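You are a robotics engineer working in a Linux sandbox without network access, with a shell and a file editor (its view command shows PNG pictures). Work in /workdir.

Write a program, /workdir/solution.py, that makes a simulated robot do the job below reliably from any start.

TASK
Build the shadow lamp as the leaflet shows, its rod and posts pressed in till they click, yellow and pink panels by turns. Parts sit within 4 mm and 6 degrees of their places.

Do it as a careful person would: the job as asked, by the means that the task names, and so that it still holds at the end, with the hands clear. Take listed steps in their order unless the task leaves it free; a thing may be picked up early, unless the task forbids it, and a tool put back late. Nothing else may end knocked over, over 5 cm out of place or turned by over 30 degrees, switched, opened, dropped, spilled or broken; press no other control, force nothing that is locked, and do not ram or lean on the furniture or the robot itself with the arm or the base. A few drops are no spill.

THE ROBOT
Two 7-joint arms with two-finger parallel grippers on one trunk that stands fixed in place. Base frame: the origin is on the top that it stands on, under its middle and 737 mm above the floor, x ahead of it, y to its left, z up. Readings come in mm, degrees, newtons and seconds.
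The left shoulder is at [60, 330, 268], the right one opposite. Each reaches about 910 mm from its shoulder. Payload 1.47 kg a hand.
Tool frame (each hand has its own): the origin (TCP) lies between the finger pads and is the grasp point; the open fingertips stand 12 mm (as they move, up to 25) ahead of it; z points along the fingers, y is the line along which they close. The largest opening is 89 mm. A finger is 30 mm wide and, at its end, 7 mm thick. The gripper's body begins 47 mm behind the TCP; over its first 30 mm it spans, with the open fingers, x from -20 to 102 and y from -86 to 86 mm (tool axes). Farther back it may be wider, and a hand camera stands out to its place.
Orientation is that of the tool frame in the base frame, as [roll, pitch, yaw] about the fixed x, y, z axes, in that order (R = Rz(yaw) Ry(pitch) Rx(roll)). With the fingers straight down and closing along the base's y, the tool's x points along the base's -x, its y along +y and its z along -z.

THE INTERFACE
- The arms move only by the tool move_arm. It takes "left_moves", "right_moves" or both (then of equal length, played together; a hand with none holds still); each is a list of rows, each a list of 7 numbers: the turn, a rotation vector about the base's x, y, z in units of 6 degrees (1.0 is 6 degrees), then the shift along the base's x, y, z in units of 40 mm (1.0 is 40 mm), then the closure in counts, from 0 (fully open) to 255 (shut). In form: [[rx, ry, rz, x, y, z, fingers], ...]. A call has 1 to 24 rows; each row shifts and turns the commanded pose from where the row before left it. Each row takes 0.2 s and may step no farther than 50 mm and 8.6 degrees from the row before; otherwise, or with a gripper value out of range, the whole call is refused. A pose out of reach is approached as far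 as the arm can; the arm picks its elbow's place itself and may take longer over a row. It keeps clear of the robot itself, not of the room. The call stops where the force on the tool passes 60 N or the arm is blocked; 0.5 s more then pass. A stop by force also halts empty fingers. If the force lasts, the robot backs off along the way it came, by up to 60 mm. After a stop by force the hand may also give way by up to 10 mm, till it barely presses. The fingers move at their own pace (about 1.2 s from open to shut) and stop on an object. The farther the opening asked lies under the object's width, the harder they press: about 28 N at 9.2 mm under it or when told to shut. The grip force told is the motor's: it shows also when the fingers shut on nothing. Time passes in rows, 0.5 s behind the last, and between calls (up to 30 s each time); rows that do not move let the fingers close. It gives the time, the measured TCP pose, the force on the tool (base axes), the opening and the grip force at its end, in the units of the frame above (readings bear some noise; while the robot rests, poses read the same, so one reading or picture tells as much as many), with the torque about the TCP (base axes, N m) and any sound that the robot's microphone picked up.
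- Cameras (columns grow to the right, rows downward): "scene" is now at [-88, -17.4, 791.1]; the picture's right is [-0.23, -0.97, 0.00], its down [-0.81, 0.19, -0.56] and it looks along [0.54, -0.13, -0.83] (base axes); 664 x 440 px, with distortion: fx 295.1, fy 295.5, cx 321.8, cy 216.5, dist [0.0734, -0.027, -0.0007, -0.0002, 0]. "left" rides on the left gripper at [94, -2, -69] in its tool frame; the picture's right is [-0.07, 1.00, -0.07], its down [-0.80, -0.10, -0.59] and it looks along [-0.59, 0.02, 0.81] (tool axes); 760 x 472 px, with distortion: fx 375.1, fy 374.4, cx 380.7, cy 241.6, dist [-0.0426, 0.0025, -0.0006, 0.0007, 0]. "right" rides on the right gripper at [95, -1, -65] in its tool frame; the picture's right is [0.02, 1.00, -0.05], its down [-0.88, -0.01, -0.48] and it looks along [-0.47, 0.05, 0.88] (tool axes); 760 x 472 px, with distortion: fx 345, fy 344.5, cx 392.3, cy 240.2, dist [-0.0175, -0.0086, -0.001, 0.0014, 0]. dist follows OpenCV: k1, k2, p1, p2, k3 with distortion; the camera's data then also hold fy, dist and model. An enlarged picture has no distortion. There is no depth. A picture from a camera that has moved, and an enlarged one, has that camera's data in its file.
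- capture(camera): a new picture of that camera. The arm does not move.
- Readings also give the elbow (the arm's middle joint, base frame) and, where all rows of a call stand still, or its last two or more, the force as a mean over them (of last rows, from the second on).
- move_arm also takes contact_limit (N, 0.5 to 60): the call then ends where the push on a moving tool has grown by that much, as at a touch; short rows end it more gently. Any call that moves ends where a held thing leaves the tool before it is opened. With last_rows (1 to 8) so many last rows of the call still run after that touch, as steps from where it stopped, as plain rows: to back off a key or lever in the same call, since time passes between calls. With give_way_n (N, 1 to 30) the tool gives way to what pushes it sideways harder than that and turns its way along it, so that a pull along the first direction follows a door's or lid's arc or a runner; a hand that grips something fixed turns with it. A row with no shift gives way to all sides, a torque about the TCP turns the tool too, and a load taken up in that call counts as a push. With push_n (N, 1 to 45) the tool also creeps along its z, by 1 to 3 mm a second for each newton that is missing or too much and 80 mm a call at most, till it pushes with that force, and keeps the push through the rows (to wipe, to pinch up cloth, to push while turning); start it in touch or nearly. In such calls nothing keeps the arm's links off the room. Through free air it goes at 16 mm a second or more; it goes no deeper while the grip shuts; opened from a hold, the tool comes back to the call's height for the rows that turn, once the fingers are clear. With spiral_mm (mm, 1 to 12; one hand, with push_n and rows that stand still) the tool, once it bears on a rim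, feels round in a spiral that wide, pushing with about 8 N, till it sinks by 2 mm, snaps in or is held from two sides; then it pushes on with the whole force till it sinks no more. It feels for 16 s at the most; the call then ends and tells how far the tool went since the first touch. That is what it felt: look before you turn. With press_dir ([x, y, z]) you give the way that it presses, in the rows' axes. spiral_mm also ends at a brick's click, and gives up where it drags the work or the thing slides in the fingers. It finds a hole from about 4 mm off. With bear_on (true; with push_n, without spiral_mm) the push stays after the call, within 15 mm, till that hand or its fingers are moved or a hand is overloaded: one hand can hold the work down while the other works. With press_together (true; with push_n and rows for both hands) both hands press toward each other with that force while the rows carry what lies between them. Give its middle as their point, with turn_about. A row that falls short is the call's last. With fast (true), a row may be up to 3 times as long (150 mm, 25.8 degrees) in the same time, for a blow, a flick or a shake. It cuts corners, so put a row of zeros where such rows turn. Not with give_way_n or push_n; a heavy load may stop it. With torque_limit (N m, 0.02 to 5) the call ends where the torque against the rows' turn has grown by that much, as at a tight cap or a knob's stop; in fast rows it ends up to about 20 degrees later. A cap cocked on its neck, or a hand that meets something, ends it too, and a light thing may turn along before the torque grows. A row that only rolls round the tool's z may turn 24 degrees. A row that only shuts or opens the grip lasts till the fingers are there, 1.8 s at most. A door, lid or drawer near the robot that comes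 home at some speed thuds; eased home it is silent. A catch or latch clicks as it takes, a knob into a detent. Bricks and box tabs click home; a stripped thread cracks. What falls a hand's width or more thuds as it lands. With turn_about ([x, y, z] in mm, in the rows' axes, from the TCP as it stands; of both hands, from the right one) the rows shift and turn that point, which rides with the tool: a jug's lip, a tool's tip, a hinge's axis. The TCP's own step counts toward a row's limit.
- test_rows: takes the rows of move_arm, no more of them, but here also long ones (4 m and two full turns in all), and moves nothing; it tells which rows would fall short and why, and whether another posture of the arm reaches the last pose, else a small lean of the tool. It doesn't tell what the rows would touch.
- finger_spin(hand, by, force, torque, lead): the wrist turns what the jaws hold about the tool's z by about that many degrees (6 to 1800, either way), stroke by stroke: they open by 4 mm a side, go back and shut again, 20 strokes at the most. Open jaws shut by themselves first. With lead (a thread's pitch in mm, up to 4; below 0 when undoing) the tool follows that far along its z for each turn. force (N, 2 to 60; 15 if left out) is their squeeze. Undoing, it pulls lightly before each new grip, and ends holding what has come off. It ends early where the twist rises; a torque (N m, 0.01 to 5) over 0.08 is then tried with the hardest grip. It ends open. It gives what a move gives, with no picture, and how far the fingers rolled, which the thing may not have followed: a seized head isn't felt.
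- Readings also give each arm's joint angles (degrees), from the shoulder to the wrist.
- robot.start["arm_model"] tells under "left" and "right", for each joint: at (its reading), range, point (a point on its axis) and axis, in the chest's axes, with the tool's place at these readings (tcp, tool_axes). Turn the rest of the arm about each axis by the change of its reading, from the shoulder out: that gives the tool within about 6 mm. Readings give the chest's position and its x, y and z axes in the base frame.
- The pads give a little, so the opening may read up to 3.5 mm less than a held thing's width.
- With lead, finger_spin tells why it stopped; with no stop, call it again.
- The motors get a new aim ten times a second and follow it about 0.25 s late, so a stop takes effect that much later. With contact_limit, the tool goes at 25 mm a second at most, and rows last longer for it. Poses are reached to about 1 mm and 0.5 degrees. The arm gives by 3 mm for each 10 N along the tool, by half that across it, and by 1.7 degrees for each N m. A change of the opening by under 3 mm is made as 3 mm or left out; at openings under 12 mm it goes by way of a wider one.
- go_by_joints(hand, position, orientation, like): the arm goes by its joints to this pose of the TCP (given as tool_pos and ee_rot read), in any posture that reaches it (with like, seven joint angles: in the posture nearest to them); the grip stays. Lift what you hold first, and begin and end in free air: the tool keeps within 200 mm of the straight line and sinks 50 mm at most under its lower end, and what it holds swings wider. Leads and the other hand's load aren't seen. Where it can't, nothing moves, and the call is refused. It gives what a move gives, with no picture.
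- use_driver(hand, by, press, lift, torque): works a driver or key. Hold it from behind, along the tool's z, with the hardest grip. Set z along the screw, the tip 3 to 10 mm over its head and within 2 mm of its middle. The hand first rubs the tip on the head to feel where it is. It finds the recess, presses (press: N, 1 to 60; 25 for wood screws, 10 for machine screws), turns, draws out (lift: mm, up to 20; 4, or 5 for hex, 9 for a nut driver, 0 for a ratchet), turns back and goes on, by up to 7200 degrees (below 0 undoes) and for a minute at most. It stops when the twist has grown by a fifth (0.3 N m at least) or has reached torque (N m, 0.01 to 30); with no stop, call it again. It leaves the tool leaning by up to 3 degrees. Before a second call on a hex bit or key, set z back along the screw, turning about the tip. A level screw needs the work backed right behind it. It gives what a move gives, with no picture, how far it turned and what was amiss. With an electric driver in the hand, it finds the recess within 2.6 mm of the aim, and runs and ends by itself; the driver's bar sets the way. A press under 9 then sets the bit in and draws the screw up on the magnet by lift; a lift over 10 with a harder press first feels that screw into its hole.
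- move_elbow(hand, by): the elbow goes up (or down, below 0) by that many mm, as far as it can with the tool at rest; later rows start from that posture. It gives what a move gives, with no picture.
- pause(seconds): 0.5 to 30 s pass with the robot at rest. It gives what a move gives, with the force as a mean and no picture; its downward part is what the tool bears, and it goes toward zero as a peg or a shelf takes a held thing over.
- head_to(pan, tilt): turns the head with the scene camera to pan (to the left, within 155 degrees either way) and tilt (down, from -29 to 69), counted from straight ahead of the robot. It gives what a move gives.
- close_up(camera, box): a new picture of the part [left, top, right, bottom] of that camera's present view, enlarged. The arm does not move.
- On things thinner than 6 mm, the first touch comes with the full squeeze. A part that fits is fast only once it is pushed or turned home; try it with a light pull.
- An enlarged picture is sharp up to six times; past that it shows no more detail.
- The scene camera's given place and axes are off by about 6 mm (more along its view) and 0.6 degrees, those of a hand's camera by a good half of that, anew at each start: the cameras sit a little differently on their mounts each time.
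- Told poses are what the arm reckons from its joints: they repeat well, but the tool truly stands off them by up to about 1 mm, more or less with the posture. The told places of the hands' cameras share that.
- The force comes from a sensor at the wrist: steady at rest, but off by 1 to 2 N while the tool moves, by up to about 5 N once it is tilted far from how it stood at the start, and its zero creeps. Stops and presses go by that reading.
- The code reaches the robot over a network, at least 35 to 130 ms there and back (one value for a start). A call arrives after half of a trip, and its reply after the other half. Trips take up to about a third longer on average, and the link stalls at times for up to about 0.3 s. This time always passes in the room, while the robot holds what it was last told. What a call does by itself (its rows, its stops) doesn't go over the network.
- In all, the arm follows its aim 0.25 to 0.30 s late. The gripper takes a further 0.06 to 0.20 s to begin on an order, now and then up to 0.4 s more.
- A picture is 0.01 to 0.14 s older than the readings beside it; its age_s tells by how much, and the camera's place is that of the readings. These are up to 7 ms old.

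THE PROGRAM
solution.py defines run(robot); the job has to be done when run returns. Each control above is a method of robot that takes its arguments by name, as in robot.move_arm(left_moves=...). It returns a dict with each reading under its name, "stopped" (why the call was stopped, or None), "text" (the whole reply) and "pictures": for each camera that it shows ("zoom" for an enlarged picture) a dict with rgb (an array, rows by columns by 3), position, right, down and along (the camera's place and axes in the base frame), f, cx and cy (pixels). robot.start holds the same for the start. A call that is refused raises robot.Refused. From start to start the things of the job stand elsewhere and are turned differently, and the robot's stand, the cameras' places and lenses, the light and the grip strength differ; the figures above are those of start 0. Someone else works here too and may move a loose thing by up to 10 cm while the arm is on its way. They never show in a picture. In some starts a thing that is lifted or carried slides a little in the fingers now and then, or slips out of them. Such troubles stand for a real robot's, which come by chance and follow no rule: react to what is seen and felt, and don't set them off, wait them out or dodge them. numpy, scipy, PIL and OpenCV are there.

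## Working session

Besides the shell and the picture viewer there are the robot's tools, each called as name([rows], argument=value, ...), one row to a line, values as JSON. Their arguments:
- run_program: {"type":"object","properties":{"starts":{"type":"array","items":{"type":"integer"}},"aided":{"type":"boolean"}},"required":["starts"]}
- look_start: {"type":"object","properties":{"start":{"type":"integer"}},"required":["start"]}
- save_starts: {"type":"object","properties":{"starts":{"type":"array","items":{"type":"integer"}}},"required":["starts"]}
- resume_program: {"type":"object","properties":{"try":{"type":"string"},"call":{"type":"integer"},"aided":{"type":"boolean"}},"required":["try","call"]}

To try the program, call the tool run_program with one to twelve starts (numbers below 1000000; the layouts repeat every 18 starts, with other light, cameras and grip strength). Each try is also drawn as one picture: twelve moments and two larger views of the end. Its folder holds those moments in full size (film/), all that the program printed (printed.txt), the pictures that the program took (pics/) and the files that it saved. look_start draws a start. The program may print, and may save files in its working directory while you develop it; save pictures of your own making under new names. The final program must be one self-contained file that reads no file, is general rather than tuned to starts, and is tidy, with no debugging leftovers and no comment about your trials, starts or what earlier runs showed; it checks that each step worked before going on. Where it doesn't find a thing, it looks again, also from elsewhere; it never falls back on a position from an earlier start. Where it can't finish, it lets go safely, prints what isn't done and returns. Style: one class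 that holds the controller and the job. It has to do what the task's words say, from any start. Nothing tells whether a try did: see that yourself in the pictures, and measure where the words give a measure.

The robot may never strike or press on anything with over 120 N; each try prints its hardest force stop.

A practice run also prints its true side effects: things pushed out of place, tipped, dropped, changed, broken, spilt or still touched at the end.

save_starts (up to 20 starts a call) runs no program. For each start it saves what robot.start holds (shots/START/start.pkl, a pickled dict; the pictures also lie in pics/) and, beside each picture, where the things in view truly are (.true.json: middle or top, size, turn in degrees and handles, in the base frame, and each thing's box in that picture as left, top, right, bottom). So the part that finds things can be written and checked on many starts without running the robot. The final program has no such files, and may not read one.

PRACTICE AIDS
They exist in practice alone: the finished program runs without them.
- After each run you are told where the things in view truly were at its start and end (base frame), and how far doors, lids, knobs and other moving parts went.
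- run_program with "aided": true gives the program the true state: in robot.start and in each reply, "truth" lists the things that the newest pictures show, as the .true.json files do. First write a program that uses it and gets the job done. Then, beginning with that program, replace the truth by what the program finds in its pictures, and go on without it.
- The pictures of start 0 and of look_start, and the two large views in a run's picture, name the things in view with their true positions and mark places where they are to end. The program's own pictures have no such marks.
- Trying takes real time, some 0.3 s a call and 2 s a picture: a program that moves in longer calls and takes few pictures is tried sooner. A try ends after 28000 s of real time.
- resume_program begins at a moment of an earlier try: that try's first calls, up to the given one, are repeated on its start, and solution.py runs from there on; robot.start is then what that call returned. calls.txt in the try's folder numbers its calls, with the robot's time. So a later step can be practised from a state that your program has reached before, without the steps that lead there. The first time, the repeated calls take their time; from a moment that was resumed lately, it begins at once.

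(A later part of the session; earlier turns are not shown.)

View /workdir/tmp/m0.png

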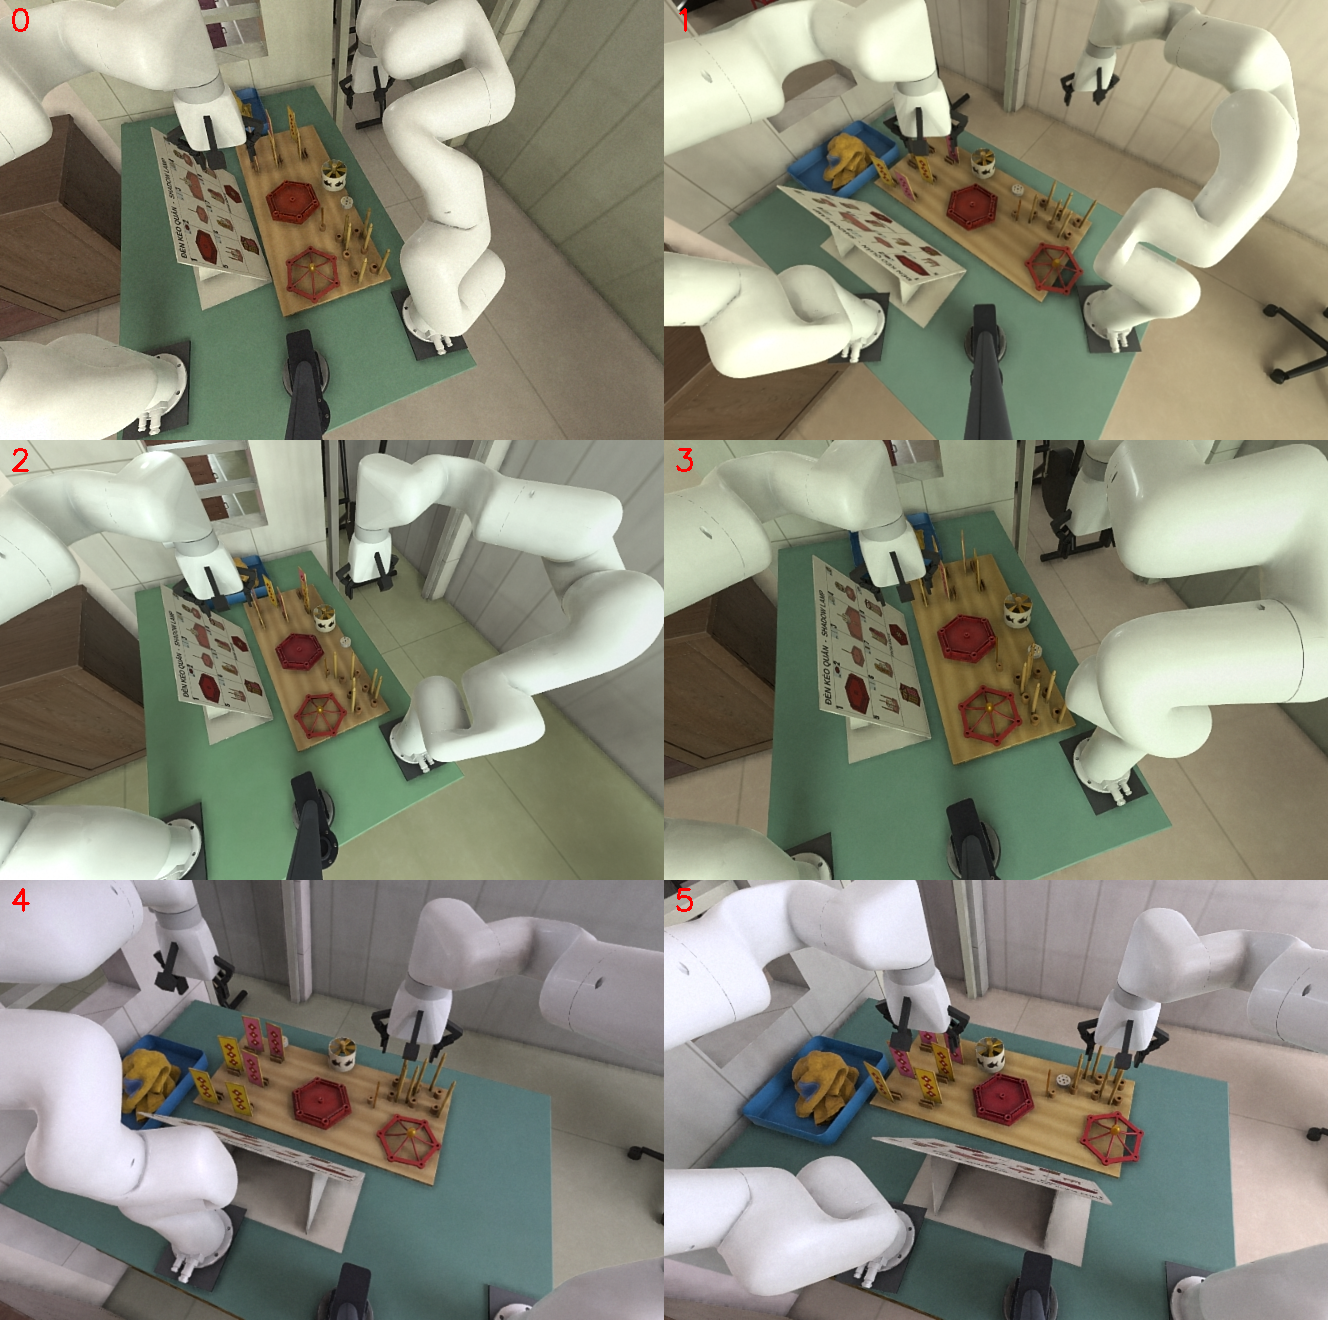

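View /workdir/tmp/m1.png

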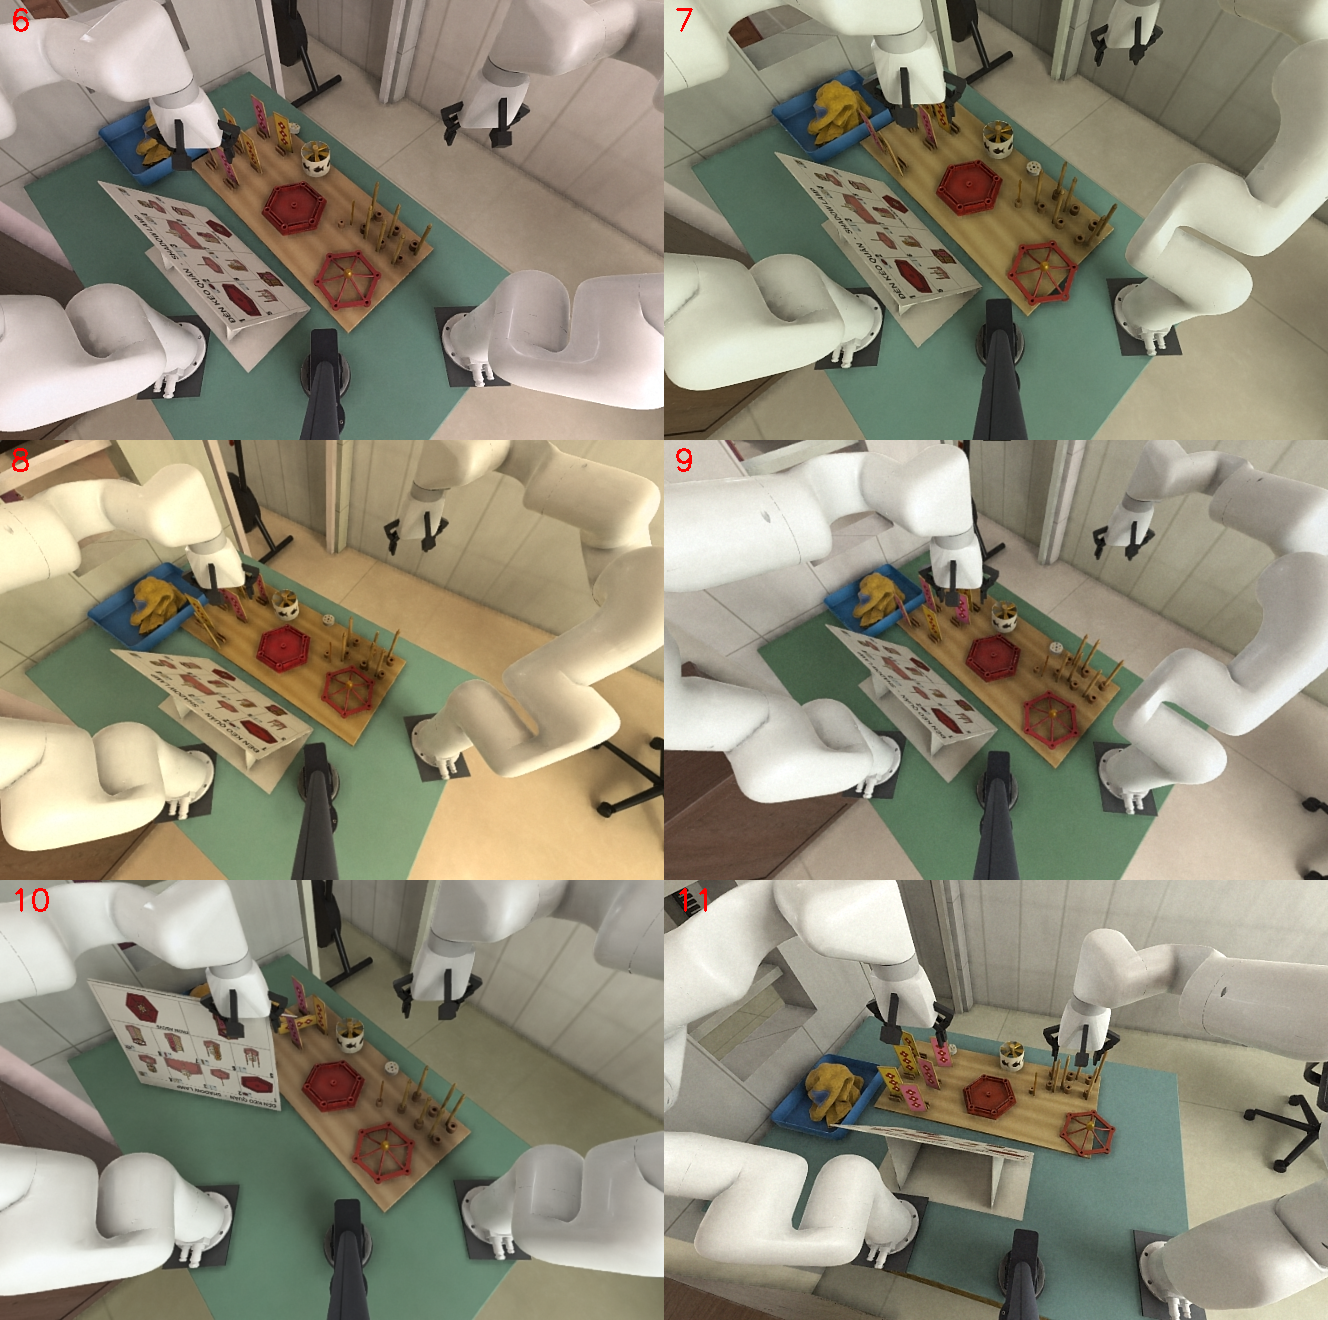

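View /workdir/tmp/m2.png

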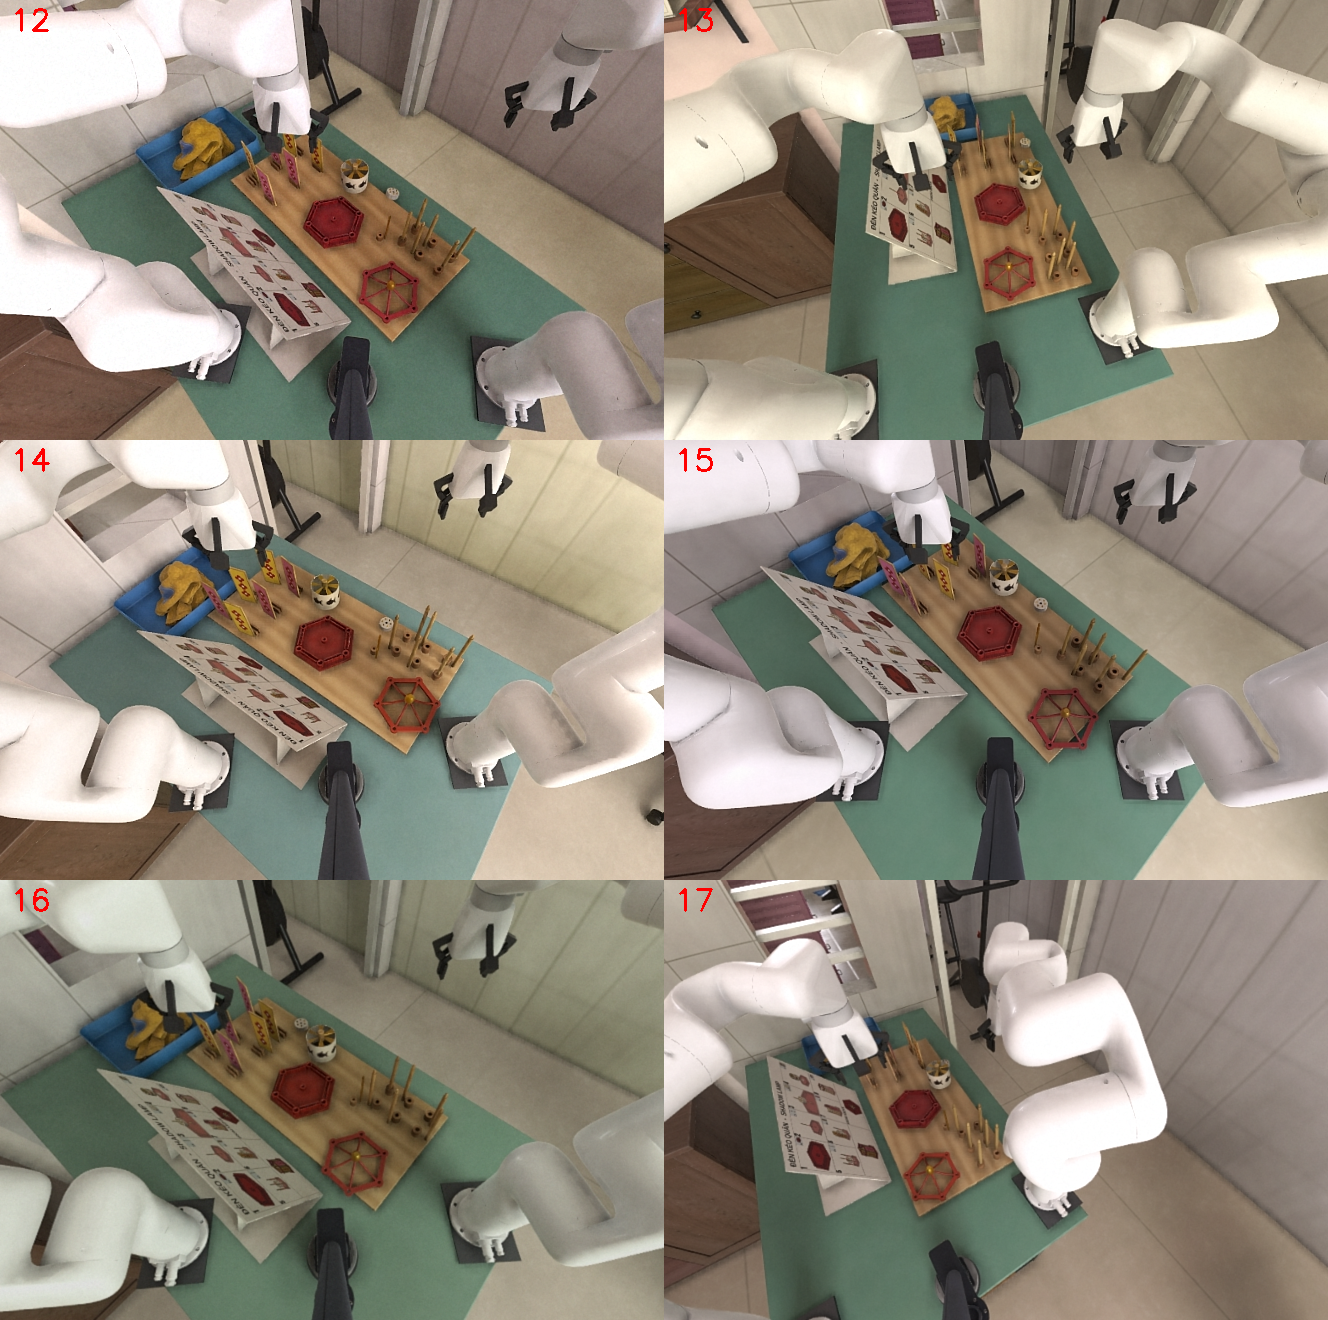

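```bash
cd /workdir && cat > tmp/lay.py <<'E'
import json
for s in range(18):
    t=json.load(open(f'shots/{s}/pics/000_scene.true.json'))['things']
    print(s,' '.join(f"{x['name'].split()[0][0]+x['name'].split()[-1][:3]}({x['centre'][0]:.0f},{x['centre'][1]:.0f}"+(f",{x['yaw']%180:.0f}" if 'panel' in x['name'] else '')+(f",T{x['tilt']}" if x['tilt'] else '')+")" for x in t))
E
python3 tmp/lay.py
cat > solution.py <<'E'
import numpy as np, pickle, time
from scipy.spatial.transform import Rotation as Rot
def run(robot):
    st={'r':robot.start}
    def go(hand,p,R,g=0):
        r=st['r']
        p0=np.array(r[hand+'_tool_pos']);R0=Rot.from_euler('xyz',r[hand+'_ee_rot'],degrees=True)
        rv=(R*R0.inv()).as_rotvec(degrees=True);d=np.array(p)-p0
        n=int(max(np.linalg.norm(rv)/8,np.linalg.norm(d)/40))+1
        r=robot.move_arm(**{hand+'_moves':[list(rv/n/6)+list(d/n/40)+[g]]*n})
        st['r']=r
        return r
    def down(yaw): return Rot.from_euler('xyz',[180,0,180+yaw],degrees=True)
    t=time.time()
    r=go('left',[385,330,400],down(0))
    print(r.keys(), r['text'], list(r['pictures'].keys()),time.time()-t)
    r=go('right',[500,-100,330],down(0))
    r=go('right',[480,-20,300],Rot.from_euler('x',15,degrees=True)*down(90))
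    print(r['text'])
    t=time.time()
    r=robot.capture(camera='right')
    print(r['text'],time.time()-t)
    for b in ([60,100,410,330],[350,100,700,330],[60,240,410,470],[350,240,700,470]):
        t=time.time()
        r=robot.close_up(camera='right',box=b)
        print(time.time()-t)
    print(r['text'],{k:(v.shape if k=='rgb' else v) for k,v in r['pictures']['zoom'].items()})
    print(robot.test_rows(right_moves=[[0,0,0,20,0,0,0]]))
    print([m for m in dir(robot) if not m.startswith('_')])
E
```

```text
0 wrin(448,-225) sdru(547,-206) ypan(672,-26,8) ppan(673,36,0) ypan(786,-111,15) ppan(763,39,5) ypan(688,-115,1) ppan(776,-32,7) lroo(238,-66) brod(373,-126) bpos(193,-246) bpos(270,-229) bpos(317,-240) bpos(183,-186) bpos(284,-177) bpos(314,-179)
1 wrin(470,-126) sdru(572,-11) ypan(524,185,54) ppan(453,238,51) ypan(514,317,60) ppan(673,207,54) ypan(601,226,47) ppan(621,95,47) lroo(193,-205) brod(357,-113) bpos(323,-310) bpos(352,-250) bpos(393,-212) bpos(292,-237) bpos(329,-216) bpos(347,-153)
2 wrin(486,-297) sdru(608,-259) ypan(699,-28,2) ppan(702,-124,2) ypan(706,-219,2) ppan(783,-36,6) ypan(790,-99,19) ppan(787,-236,10) lroo(244,-107) brod(368,-175) bpos(223,-292) bpos(250,-291) bpos(330,-254) bpos(216,-206) bpos(247,-219) bpos(354,-203)
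3 wrin(397,-316) sdru(534,-320) ypan(705,-75,178) ppan(700,-147,0) ypan(699,-251,171) ppan(796,-98,166) ypan(802,-153,177) ppan(798,-240,163) lroo(263,-130) brod(407,-205) bpos(182,-284) bpos(243,-279) bpos(329,-268) bpos(227,-233) bpos(286,-228) bpos(309,-250)
4 wrin(664,375) sdru(640,172) ypan(377,378,91) ppan(482,386,79) ypan(518,467,96) ppan(602,366,78) ypan(388,482,88) ppan(612,439,92) lroo(422,-62) brod(498,43) bpos(607,-100) bpos(575,-57) bpos(581,-10) bpos(519,-129) bpos(543,-40) bpos(539,-13)
5 wrin(568,3) sdru(601,228) ypan(428,350,85) ppan(583,331,74) ypan(514,338,73) ppan(496,450,81) ypan(410,477,67) ppan(635,432,92) lroo(411,-144) brod(509,43) bpos(599,-144) bpos(603,-79) bpos(597,-58) bpos(519,-132) bpos(540,-105) bpos(542,-30)
6 wrin(743,86,T23) sdru(580,14) ypan(578,195,41) ppan(530,257,45) ypan(653,108,53) ppan(601,321,31) ypan(664,253,39) ppan(723,179,44) lroo(214,-60) brod(371,-79) bpos(276,-239) bpos(330,-177) bpos(396,-135) bpos(254,-178) bpos(290,-141) bpos(329,-113)
7 wrin(465,-112) sdru(552,-13) ypan(474,275,33) ppan(574,185,36) ypan(628,150,46) ppan(557,337,38) ypan(695,205,41) ppan(651,250,50) lroo(158,-110) brod(349,-61) bpos(253,-261) bpos(326,-184) bpos(371,-167) bpos(225,-231) bpos(292,-151) bpos(352,-109)
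8 wrin(510,-91) sdru(576,54) ypan(461,295,35) ppan(555,211,48) ypan(545,326,50) ppan(643,133,33) ypan(671,218,36) ppan(644,265,49) lroo(237,-117) brod(342,-75) bpos(334,-267) bpos(335,-207) bpos(397,-143) bpos(277,-211) bpos(299,-187) bpos(343,-115)
9 wrin(440,-177) sdru(547,1) ypan(475,234,53) ppan(545,147,67) ypan(676,185,49) ppan(522,340,39) ypan(610,137,45) ppan(598,269,45) lroo(196,-146) brod(335,-127) bpos(305,-311) bpos(368,-259) bpos(385,-230) bpos(273,-250) bpos(325,-210) bpos(320,-172)
10 wrin(473,-140) sdru(583,-17) ypan(642,145,22,T90) ppan(574,150,39,T3) ypan(634,72,39,T1) ppan(596,297,39,T10) ypan(723,222,132,T99) ppan(711,136,39,T3) lroo(214,-96) brod(354,-95) bpos(288,-273) bpos(319,-258) bpos(371,-200) bpos(253,-220) bpos(285,-195) bpos(334,-155)
11 wrin(674,345) sdru(648,115) ypan(450,457,95) ppan(497,359,74) ypan(604,455,70) ppan(399,376,98) ypan(544,447,89) ppan(596,346,97) lroo(397,-152) brod(514,21) bpos(602,-179) bpos(605,-117) bpos(593,-33) bpos(523,-149) bpos(557,-67) bpos(539,-42)
12 wrin(531,-63,T20) sdru(558,56) ypan(656,271,58) ppan(531,234,51) ypan(603,176,51) ppan(600,303,50) ypan(537,357,41) ppan(459,293,51) lroo(221,-69) brod(372,-50) bpos(338,-238) bpos(365,-156) bpos(407,-130) bpos(299,-199) bpos(338,-124) bpos(364,-95)
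13 wrin(768,-309) sdru(583,-268) ypan(781,-265,175) ppan(718,-232,167) ypan(708,-137,169) ppan(797,-137,164) ypan(771,-39,19) ppan(695,-39,177) lroo(263,-103) brod(391,-199) bpos(229,-265) bpos(286,-288) bpos(348,-273) bpos(215,-205) bpos(246,-244) bpos(344,-231)
14 wrin(439,-166) sdru(556,14) ypan(440,256,63) ppan(505,191,47) ypan(640,186,69) ppan(511,329,52) ypan(567,259,67) ppan(589,116,40) lroo(182,-187) brod(328,-122) bpos(287,-337) bpos(361,-263) bpos(382,-249) bpos(256,-281) bpos(295,-210) bpos(359,-166)
15 wrin(473,-116) sdru(552,-11) ypan(511,155,51) ppan(520,298,56) ypan(638,153,61) ppan(458,240,36) ypan(585,229,42) ppan(599,59,34) lroo(143,-150) brod(338,-94) bpos(245,-314) bpos(288,-234) bpos(327,-214) bpos(233,-245) bpos(258,-187) bpos(308,-161)
16 wrin(655,60) sdru(553,1) ypan(611,143,47) ppan(506,242,45) ypan(570,165,51) ppan(608,260,46) ypan(568,310,47) ppan(699,213,33) lroo(201,-66) brod(374,-96) bpos(290,-267) bpos(371,-210) bpos(398,-177) bpos(252,-250) bpos(306,-162) bpos(363,-118)
17 wrin(684,-316) sdru(619,-262) ypan(834,-240,178) ppan(729,-121,173) ypan(837,-57,4) ppan(823,-155,167) ypan(736,-237,178) ppan(755,-27,4) lroo(280,-65) brod(397,-183) bpos(242,-276) bpos(272,-259) bpos(330,-273) bpos(226,-208) bpos(290,-210) bpos(372,-208)
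```

run_program(starts=[0])

```text
start 0: the program ran to its end; ended at 10 s after 9 calls; force stops 0; side effects: none; picture: runs/003_start0/film.png
truly, at the start (base frame, mm): white light ring middle [448.0, -225.0, 14.0], turned 96.0 degrees; shadow drum middle [547.0, -206.0, 46.0], turned 70.0 degrees; yellow lamp panel middle [672.0, -26.0, 71.0], turned -172.0 degrees; pink lamp panel middle [673.0, 36.0, 71.0], turned 180.0 degrees; yellow lamp panel middle [786.0, -111.0, 71.0], turned -165.0 degrees; pink lamp panel middle [763.0, 39.0, 71.0], turned -175.0 degrees; yellow lamp panel middle [688.0, -115.0, 71.0], turned 1.0 degrees; pink lamp panel middle [776.0, -32.0, 71.0], turned 7.0 degrees; lamp roof middle [238.0, -66.0, 31.0], turned 112.0 degrees; brass pivot rod middle [373.0, -126.0, 63.0], turned 97.0 degrees; bamboo post middle [193.0, -246.0, 81.0], turned 77.0 degrees; bamboo post middle [270.0, -229.0, 81.0], turned 36.0 degrees; bamboo post middle [317.0, -240.0, 81.0], turned 126.0 degrees; bamboo post middle [183.0, -186.0, 81.0], turned 152.0 degrees; bamboo post middle [284.0, -177.0, 81.0], turned 93.0 degrees; bamboo post middle [314.0, -179.0, 81.0], turned -37.0 degrees
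truly, at the end (base frame, mm): white light ring middle [448.0, -225.0, 14.0], turned 96.0 degrees; shadow drum middle [547.0, -206.0, 46.0], turned 70.0 degrees; yellow lamp panel middle [672.0, -26.0, 71.0], turned -172.0 degrees; pink lamp panel middle [673.0, 36.0, 71.0], turned 180.0 degrees; yellow lamp panel middle [786.0, -111.0, 71.0], turned -165.0 degrees; pink lamp panel middle [763.0, 39.0, 71.0], turned -175.0 degrees; yellow lamp panel middle [688.0, -115.0, 71.0], turned 1.0 degrees; pink lamp panel middle [776.0, -32.0, 71.0], turned 7.0 degrees; lamp roof middle [238.0, -66.0, 31.0], turned 112.0 degrees; brass pivot rod middle [373.0, -126.0, 63.0], turned 97.0 degrees; bamboo post middle [193.0, -246.0, 81.0], turned 77.0 degrees; bamboo post middle [270.0, -229.0, 81.0], turned 36.0 degrees; bamboo post middle [317.0, -240.0, 81.0], turned 126.0 degrees; bamboo post middle [183.0, -186.0, 81.0], turned 152.0 degrees; bamboo post middle [284.0, -177.0, 81.0], turned 93.0 degrees; bamboo post middle [314.0, -179.0, 81.0], turned -37.0 degrees
 'right_joint angles', 'right_elbow', "left joints allow a turn about the tool's z of", 'chest position', 'chest axes', 'head pan, tilt', 'pictures']) time_s: 2.0
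left_tool_pos: [384.9, 330.4, 400.3]
left_ee_rot: [-179.8, 0.0, 180.0]
left_force: [-0.1, 0.0, 0.1]
left_wrist_torque: [0.0, -0.01, -0.01]
left_grip_width: 88.8
left_grasp_force: 0.0
left_joint angles: [24.3, -29.3, -16.8, 114.5, -8.0, 93.7, -171.0]
left_elbow: [-25.1, 385.1, 547.9]
right_tool_pos: [665.3, -330.0, 216.3]
right_ee_rot: [180.0, 0.0, 180.0]
right_force: [0.0, 0.1, 0.3]
right_wrist_torque: [-0.02, 0.0, 0.0]
right_grip_width: 88.8
right_grasp_force: 0.1
right_joint angles: [30.0, 33.1, -41.3, 81.7, 22.1, 73.4, 167.0]
right_elbow: [245.0, -263.0, 492.0]
left joints allow a turn about the tool's z of: [70.0, -360.0]
chest position: [-0.2, -0.1, 267.9]
chest axes: [[1.0, 0.0001, 0.0], [-0.0001, 1.0, 0.0], [0.0, 0.0, 1.0]]
head pan, tilt: [-13.6, 56.3] [] 1.2977638244628906
time_s: 8.9
left_tool_pos: [385.2, 330.0, 400.2]
left_ee_rot: [-180.0, 0.0, 180.0]
left_force: [-0.2, -0.1, 0.0]
left_wrist_torque: [0.01, -0.02, 0.0]
left_grip_width: 88.8
left_grasp_force: 0.0
left_joint angles: [24.3, -29.2, -16.7, 114.5, -8.1, 93.7, -170.9]
left_elbow: [-23.9, 384.8, 547.8]
right_tool_pos: [478.8, -19.1, 299.7]
right_ee_rot: [-179.9, 15.0, -90.0]
right_force: [0.4, 0.0, 0.0]
right_wrist_torque: [0.02, 0.05, 0.01]
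right_grip_width: 88.8
right_grasp_force: 0.1
right_joint angles: [109.5, 27.1, -93.4, 103.5, 42.6, 77.2, 97.2]
right_elbow: [66.1, -188.9, 530.0]
right joints allow a turn about the tool's z of: [90.0, -290.0]
chest position: [-0.2, -0.1, 267.9]
chest axes: [[1.0, 0.0, 0.0], [0.0, 1.0, 0.0], [0.0, 0.0, 1.0]]
head pan, tilt: [-13.6, 56.3]
taken 1.082146406173706
0.6689963340759277
0.5822265148162842
0.56821608543396
0.632413387298584
1.97 times; it has an f, cx and cy of its own {'position': array([ 480.2, -127.3,  337.1]), 'right': array([-0.9987, -0.0283,  0.0433]), 'down': array([0.0091, 0.7279, 0.6856]), 'along': array([-0.0508,  0.6851, -0.7267]), 'f': 680.0, 'cx': 107.9, 'cy': 0.2, 'age_s': 0.028, 'rgb': (473, 760, 3)}
{'stopped': None, 'text': 'right hand would fall short: row 1 (row 1: the arm is stretched; short by 599.0 mm and 0.0 degrees; no clear posture reaches the last pose from here)', 'right hand would fall short': 'row 1 (row 1: the arm is stretched; short by 599.0 mm and 0.0 degrees; no clear posture reaches the last pose from here)', 'pictures': {}}
['Refused', 'start']
```

```bash
cd /workdir && ls -R runs/003_start0; cat runs/003_start0/calls.txt | cut -c1-200; head -c 600 runs/003_start0/printed.txt; python3 -c "
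import cv2,glob,numpy as np
f=sorted(glob.glob('runs/003_start0/pics/*zoom*.png'));print(f)
i=[cv2.resize(cv2.imread(x),(760,473)) for x in f]
cv2.imwrite('tmp/a.png',np.vstack([np.hstack(i[:2]),np.hstack(i[2:])]))"
```

```text
runs/003_start0:
calls.txt
film
film.png
pics
printed.txt
solution.py

runs/003_start0/film:
00_0s.png
01_0s.png
02_0s.png
03_5s.png
04_5s.png
05_5s.png
06_5s.png
07_5s.png
08_5s.png
09_10s.png
10_10s.png
11_10s.png

runs/003_start0/pics:
000_left.json
000_left.png
000_right.json
000_right.png
000_scene.json
000_scene.png
005_right.json
005_right.png
006_zoom.json
006_zoom.png
007_zoom.json
007_zoom.png
008_zoom.json
008_zoom.png
009_zoom.json
009_zoom.png
1 2.0 s move_arm
2 5.0 s move_arm
3 8.9 s move_arm
4 9.0 s capture
5 9.1 s close_up
6 9.3 s close_up
7 9.4 s close_up
8 9.5 s close_up
9 9.6 s test_rows
dict_keys(['stopped', 'text', 'time_s', 'left_tool_pos', 'left_ee_rot', 'left_force', 'left_wrist_torque', 'left_grip_width', 'left_grasp_force', 'left_joint angles', 'left_elbow', 'right_tool_pos', 'right_ee_rot', 'right_force', 'right_wrist_torque', 'right_grip_width', 'right_grasp_force', 'right_joint angles', 'right_elbow', "left joints allow a turn about the tool's z of", 'chest position', 'chest axes', 'head pan, tilt', 'pictures']) time_s: 2.0
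left_tool_pos: [384.9, 330.4, 400.3]
left_ee_rot: [-179.8, 0.0, 180.0]
left_force: [-0.1, 0.0, 0.1]
left_wrist_torque: [0.0, -0.01, -0.01]
left_g['runs/003_start0/pics/006_zoom.png', 'runs/003_start0/pics/007_zoom.png', 'runs/003_start0/pics/008_zoom.png', 'runs/003_start0/pics/009_zoom.png']
```

View /workdir/tmp/a.png

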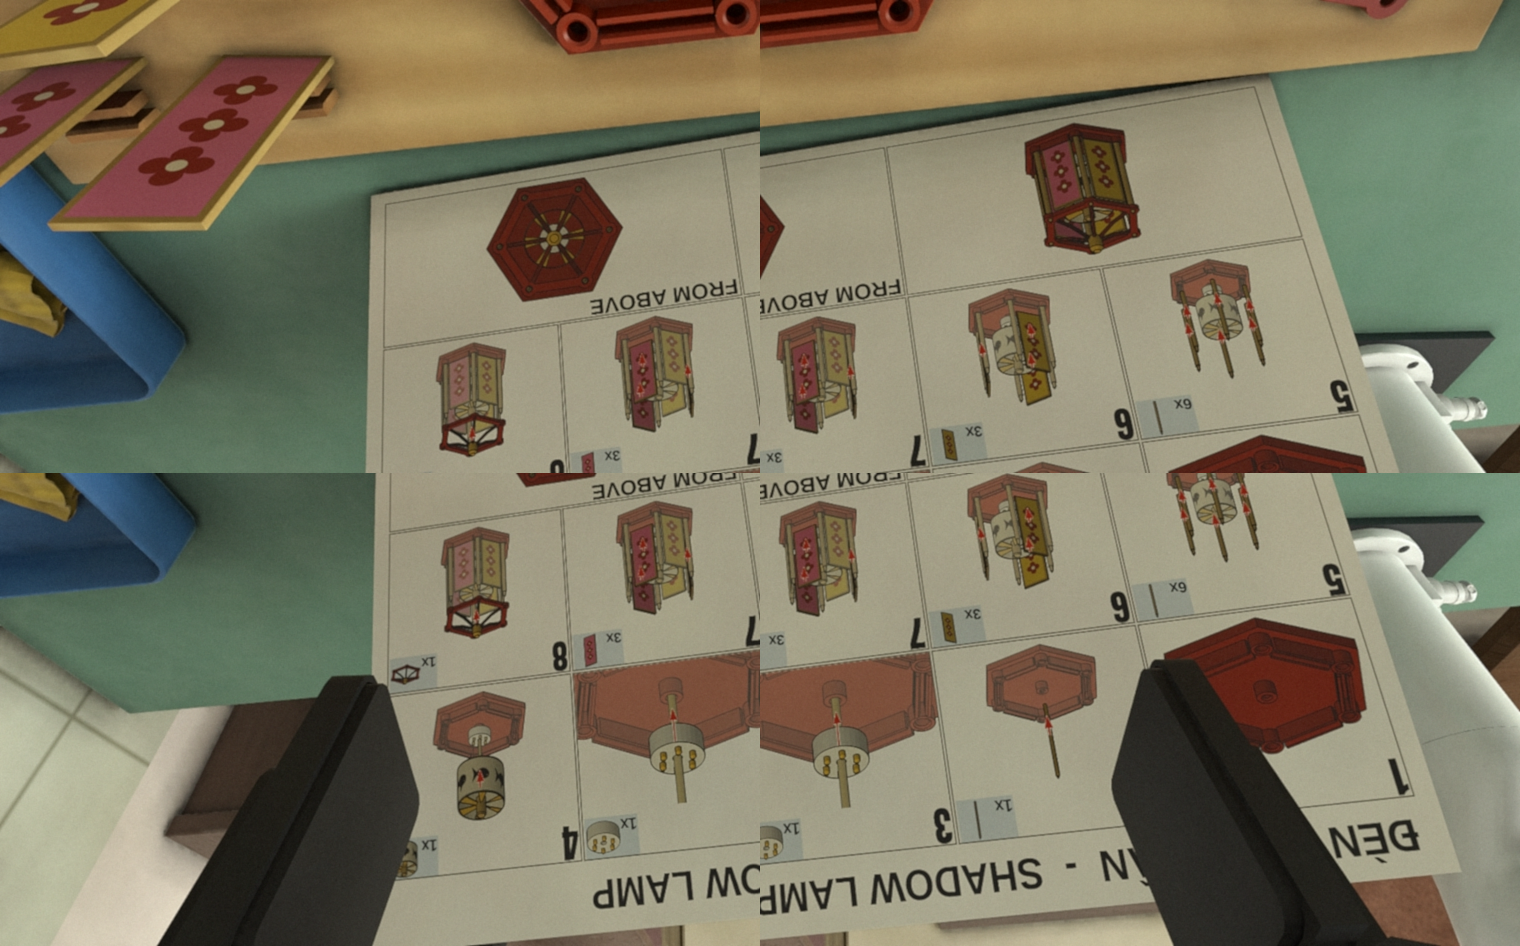

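View /workdir/runs/003_start0/film.png

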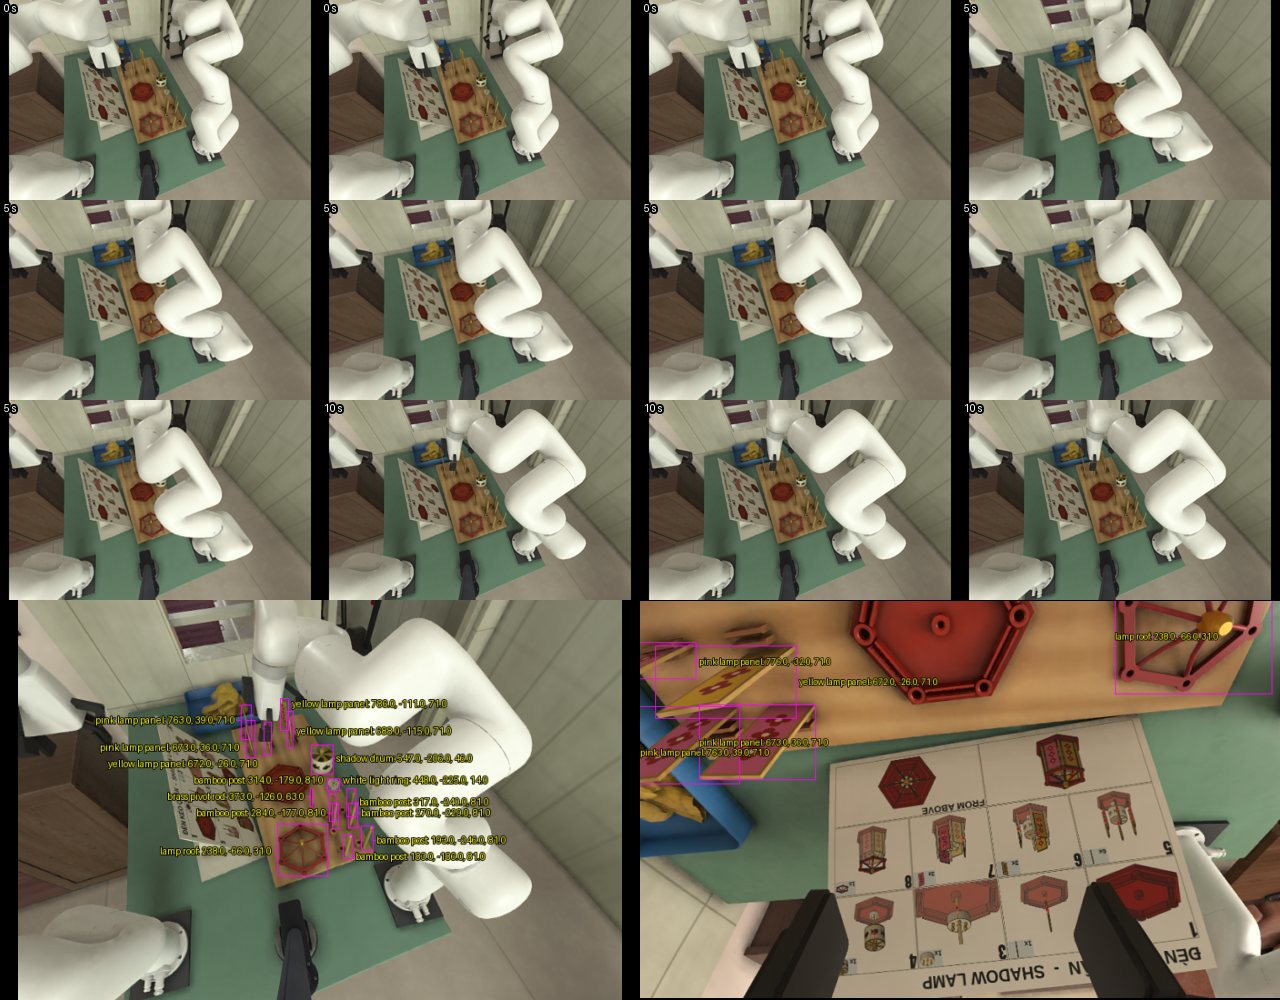

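```bash
cd /workdir && cat > tmp/devlib.py <<'E'
import numpy as np, pickle, time, cv2
from scipy.spatial.transform import Rotation as Rot
def down(yaw): return Rot.from_euler('xyz',[180,0,180+yaw],degrees=True)
def proj(c,P):
    M=np.array([c['right'],c['down'],c['along']]);q=(np.atleast_2d(P)-np.array(c['position']))@M.T
    x=q[:,0]/q[:,2];y=q[:,1]/q[:,2]
    k=c.get('dist',[0]*5);r2=x*x+y*y;s=1+k[0]*r2+k[1]*r2*r2
    return np.c_[c['f']*(x*s+2*k[2]*x*y+k[3]*(r2+2*x*x))+c['cx'],c.get('fy',c['f'])*(y*s+k[2]*(r2+2*y*y)+2*k[3]*x*y)+c['cy']]
class Dev:
    def __init__(s,robot):
        s.robot=robot;s.r=robot.start;s.g={'left':0,'right':0};s.mount={}
        for h in s.g:
            c=robot.start['pictures'].get(h) or robot.capture(camera=h)['pictures'][h]
            p,R=s.pose(h)
            s.mount[h]=(R.inv().apply(c['position']-p),R.inv().apply(np.array([c['right'],c['down'],c['along']])),c)
    def pose(s,h):
        return np.array(s.r[h+'_tool_pos']),Rot.from_euler('xyz',s.r[h+'_ee_rot'],degrees=True)
    def go(s,h,p,R=None,g=None,step=40,**kw):
        if g is not None: s.g[h]=g
        p0,R0=s.pose(h)
        if R is None: R=R0
        rv=(R*R0.inv()).as_rotvec(degrees=True);d=np.array(p)-p0
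        n=int(max(np.linalg.norm(rv)/8,np.linalg.norm(d)/step))+1
        rows=[list(rv/n/6)+list(d/n/40)+[s.g[h]]]*n
        while rows:
            s.r=s.robot.move_arm(**{h+'_moves':rows[:24]},**kw);rows=rows[24:]
            if s.r['stopped']: print('stopped',s.r['stopped']);break
        return s.r
    def show(s,h,tag=''):
        r=s.r
        ex={k:v for k,v in r.items() if not k.startswith(('left_','right_','chest','head','pictures','text','truth')) and 'allow' not in k and v is not None}
        print(tag,r[h+'_tool_pos'],r[h+'_ee_rot'],'F',r[h+'_force'],'T',r[h+'_wrist_torque'],'w',r[h+'_grip_width'],r[h+'_grasp_force'],ex)
    def cam(s,h):
        p,R=s.pose(h);t,M,c=s.mount[h];c=dict(c);c['position']=p+R.apply(t);c['right'],c['down'],c['along']=R.apply(M);return c
    def zoom(s,h,P,half):
        c=s.cam(h);u=proj(c,P)[0];hh=max(half*c['f']/((np.array(P)-c['position'])@c['along']),39.3);w=hh*760/472
        u=np.clip(u,[w,hh],[760-w,472-hh])
        return s.robot.close_up(camera=h,box=[int(u[0]-w),int(u[1]-hh),int(u[0]+w),int(u[1]+hh)])['pictures']['zoom']
    def aim(s,h,P,dist,yaw,tilt=0,off=12):
        R=down(yaw)*Rot.from_euler('y',-tilt,degrees=True)
        t,M,c=s.mount[h];a=np.radians(off)
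        v=R.apply(M[2]*np.cos(a)-M[1]*np.sin(a))
        p=np.array(P)-v*dist-R.apply(t)
        print('aim',p.round())
        s.go(h,p,R);s.go(h,p,R)
E
cat tmp/devlib.py > solution.py; cat >> solution.py <<'E'
def run(robot):
    d=Dev(robot)
    d.go('left',[385,400,400],down(0))
    h='right'
    d.go(h,[500,-250,330],down(0))
    B=[468,-62,20]
    d.aim(h,B,270,0,0);robot.capture(camera=h);d.zoom(h,B,100)
    d.aim(h,[420,-150,40],330,30,20);robot.capture(camera=h);d.zoom(h,B,90);d.zoom(h,[448,-225,14],30);d.zoom(h,[547,-206,46],70);d.zoom(h,[373,-126,63],70);d.zoom(h,[373,-126,110],10);d.zoom(h,[373,-126,10],10)
    d.aim(h,[500,-210,40],270,60,0);robot.capture(camera=h);d.zoom(h,[448,-225,14],30);d.zoom(h,[547,-206,66],55)
    d.aim(h,[280,-150,60],330,130,25);robot.capture(camera=h);d.zoom(h,[238,-66,31],80);d.zoom(h,[300,-200,81],100);d.zoom(h,[314,-179,150],10);d.zoom(h,[314,-179,10],10)
    d.aim(h,[238,-66,30],270,130,-10);robot.capture(camera=h);d.zoom(h,[238,-66,31],95)
    d.go(h,[500,-250,330],down(90))
    d.aim(h,[520,-130,40],400,80,50);robot.capture(camera=h);d.zoom(h,B,60);d.zoom(h,[448,-225,14],30);d.zoom(h,[547,-206,46],60);d.zoom(h,[688,-115,70],80);d.zoom(h,[238,-66,31],60)
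    d.show(h)
E
```

```text
(no output)
```

run_program(starts=[0], aided=true)

```text
start 0: the program ran to its end; ended at 29 s after 40 calls; force stops 0; side effects: none; picture: runs/004_start0/film.png
truly, at the start (base frame, mm): white light ring middle [448.0, -225.0, 14.0], turned 96.0 degrees; shadow drum middle [547.0, -206.0, 46.0], turned 70.0 degrees; yellow lamp panel middle [672.0, -26.0, 71.0], turned -172.0 degrees; pink lamp panel middle [673.0, 36.0, 71.0], turned 180.0 degrees; yellow lamp panel middle [786.0, -111.0, 71.0], turned -165.0 degrees; pink lamp panel middle [763.0, 39.0, 71.0], turned -175.0 degrees; yellow lamp panel middle [688.0, -115.0, 71.0], turned 1.0 degrees; pink lamp panel middle [776.0, -32.0, 71.0], turned 7.0 degrees; lamp roof middle [238.0, -66.0, 31.0], turned 112.0 degrees; brass pivot rod middle [373.0, -126.0, 63.0], turned 97.0 degrees; bamboo post middle [193.0, -246.0, 81.0], turned 77.0 degrees; bamboo post middle [270.0, -229.0, 81.0], turned 36.0 degrees; bamboo post middle [317.0, -240.0, 81.0], turned 126.0 degrees; bamboo post middle [183.0, -186.0, 81.0], turned 152.0 degrees; bamboo post middle [284.0, -177.0, 81.0], turned 93.0 degrees; bamboo post middle [314.0, -179.0, 81.0], turned -37.0 degrees
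truly, at the end (base frame, mm): white light ring middle [448.0, -225.0, 14.0], turned 96.0 degrees; shadow drum middle [547.0, -206.0, 46.0], turned 70.0 degrees; yellow lamp panel middle [672.0, -26.0, 71.0], turned -172.0 degrees; pink lamp panel middle [673.0, 36.0, 71.0], turned 180.0 degrees; yellow lamp panel middle [786.0, -111.0, 71.0], turned -165.0 degrees; pink lamp panel middle [763.0, 39.0, 71.0], turned -175.0 degrees; yellow lamp panel middle [688.0, -115.0, 71.0], turned 1.0 degrees; pink lamp panel middle [776.0, -32.0, 71.0], turned 7.0 degrees; lamp roof middle [238.0, -66.0, 31.0], turned 112.0 degrees; brass pivot rod middle [373.0, -126.0, 63.0], turned 97.0 degrees; bamboo post middle [193.0, -246.0, 81.0], turned 77.0 degrees; bamboo post middle [270.0, -229.0, 81.0], turned 36.0 degrees; bamboo post middle [317.0, -240.0, 81.0], turned 126.0 degrees; bamboo post middle [183.0, -186.0, 81.0], turned 152.0 degrees; bamboo post middle [284.0, -177.0, 81.0], turned 93.0 degrees; bamboo post middle [314.0, -179.0, 81.0], turned -37.0 degrees
aim [486. -75. 215.]
aim [ 355. -207.  278.]
aim [ 521. -201.  235.]
aim [ 360. -220.  289.]
aim [215. -18. 219.]
aim [ 495. -386.  231.]
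 [494.8, -385.9, 231.7] [-179.7, 49.7, -99.9] F [1.2, 0.1, -0.1] T [0.0, 0.12, 0.12] w 88.8 0.0 {'time_s': 28.5}
```

```bash
cd /workdir && cat > tmp/sheet.py <<'E'
import cv2,glob,numpy as np,sys,os
# sheet.py run cols width ids...
run=glob.glob(f'runs/{int(sys.argv[1]):03d}_*')[0];cols=int(sys.argv[2]);W=int(sys.argv[3]);H=W*472//760
allf=sorted(glob.glob(run+'/pics/*.png'),key=lambda f:int(os.path.basename(f).split('_')[0]))
fs=[];out='tmp/a.png'
for a in sys.argv[4:]:
    if a.endswith('.png'): out=a;continue
    lo,hi=(a.split('-')*2)[:2] if '-' in a else (a,a)
    fs+=[f for f in allf if int(lo)<=int(os.path.basename(f).split('_')[0])<=int(hi)]
ims=[]
for f in fs:
    i=cv2.imread(f);k=min(W/i.shape[1],H/i.shape[0]);i=cv2.resize(i,None,fx=k,fy=k,interpolation=cv2.INTER_AREA)
    o=np.zeros((H,W,3),np.uint8);o[:i.shape[0],:i.shape[1]]=i[:H,:W]
    cv2.putText(o,os.path.basename(f)[:-4],(5,18),0,.6,(255,255,0),2);ims.append(o)
while len(ims)%cols: ims.append(np.zeros((H,W,3),np.uint8))
cv2.imwrite(out,np.vstack([np.hstack(ims[i:i+cols]) for i in range(0,len(ims),cols)]))
print(len(fs))
E
ls runs/004_start0/pics | grep png | tr '\n' ' '; python3 tmp/sheet.py 4 2 760 6 10-14; python3 tmp/sheet.py 4 2 760 15 19-20 24-27 31 tmp/b.png;  python3 tmp/sheet.py 4 2 760 35-41 tmp/c.png
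```

```text
000_left.png 000_right.png 000_scene.png 006_right.png 007_zoom.png 010_right.png 011_zoom.png 012_zoom.png 013_zoom.png 014_zoom.png 015_zoom.png 016_zoom.png 020_right.png 021_zoom.png 022_zoom.png 026_right.png 027_zoom.png 028_zoom.png 029_zoom.png 030_zoom.png 033_right.png 034_zoom.png 039_right.png 040_zoom.png 041_zoom.png 042_zoom.png 043_zoom.png 044_zoom.png 6
4
3
```

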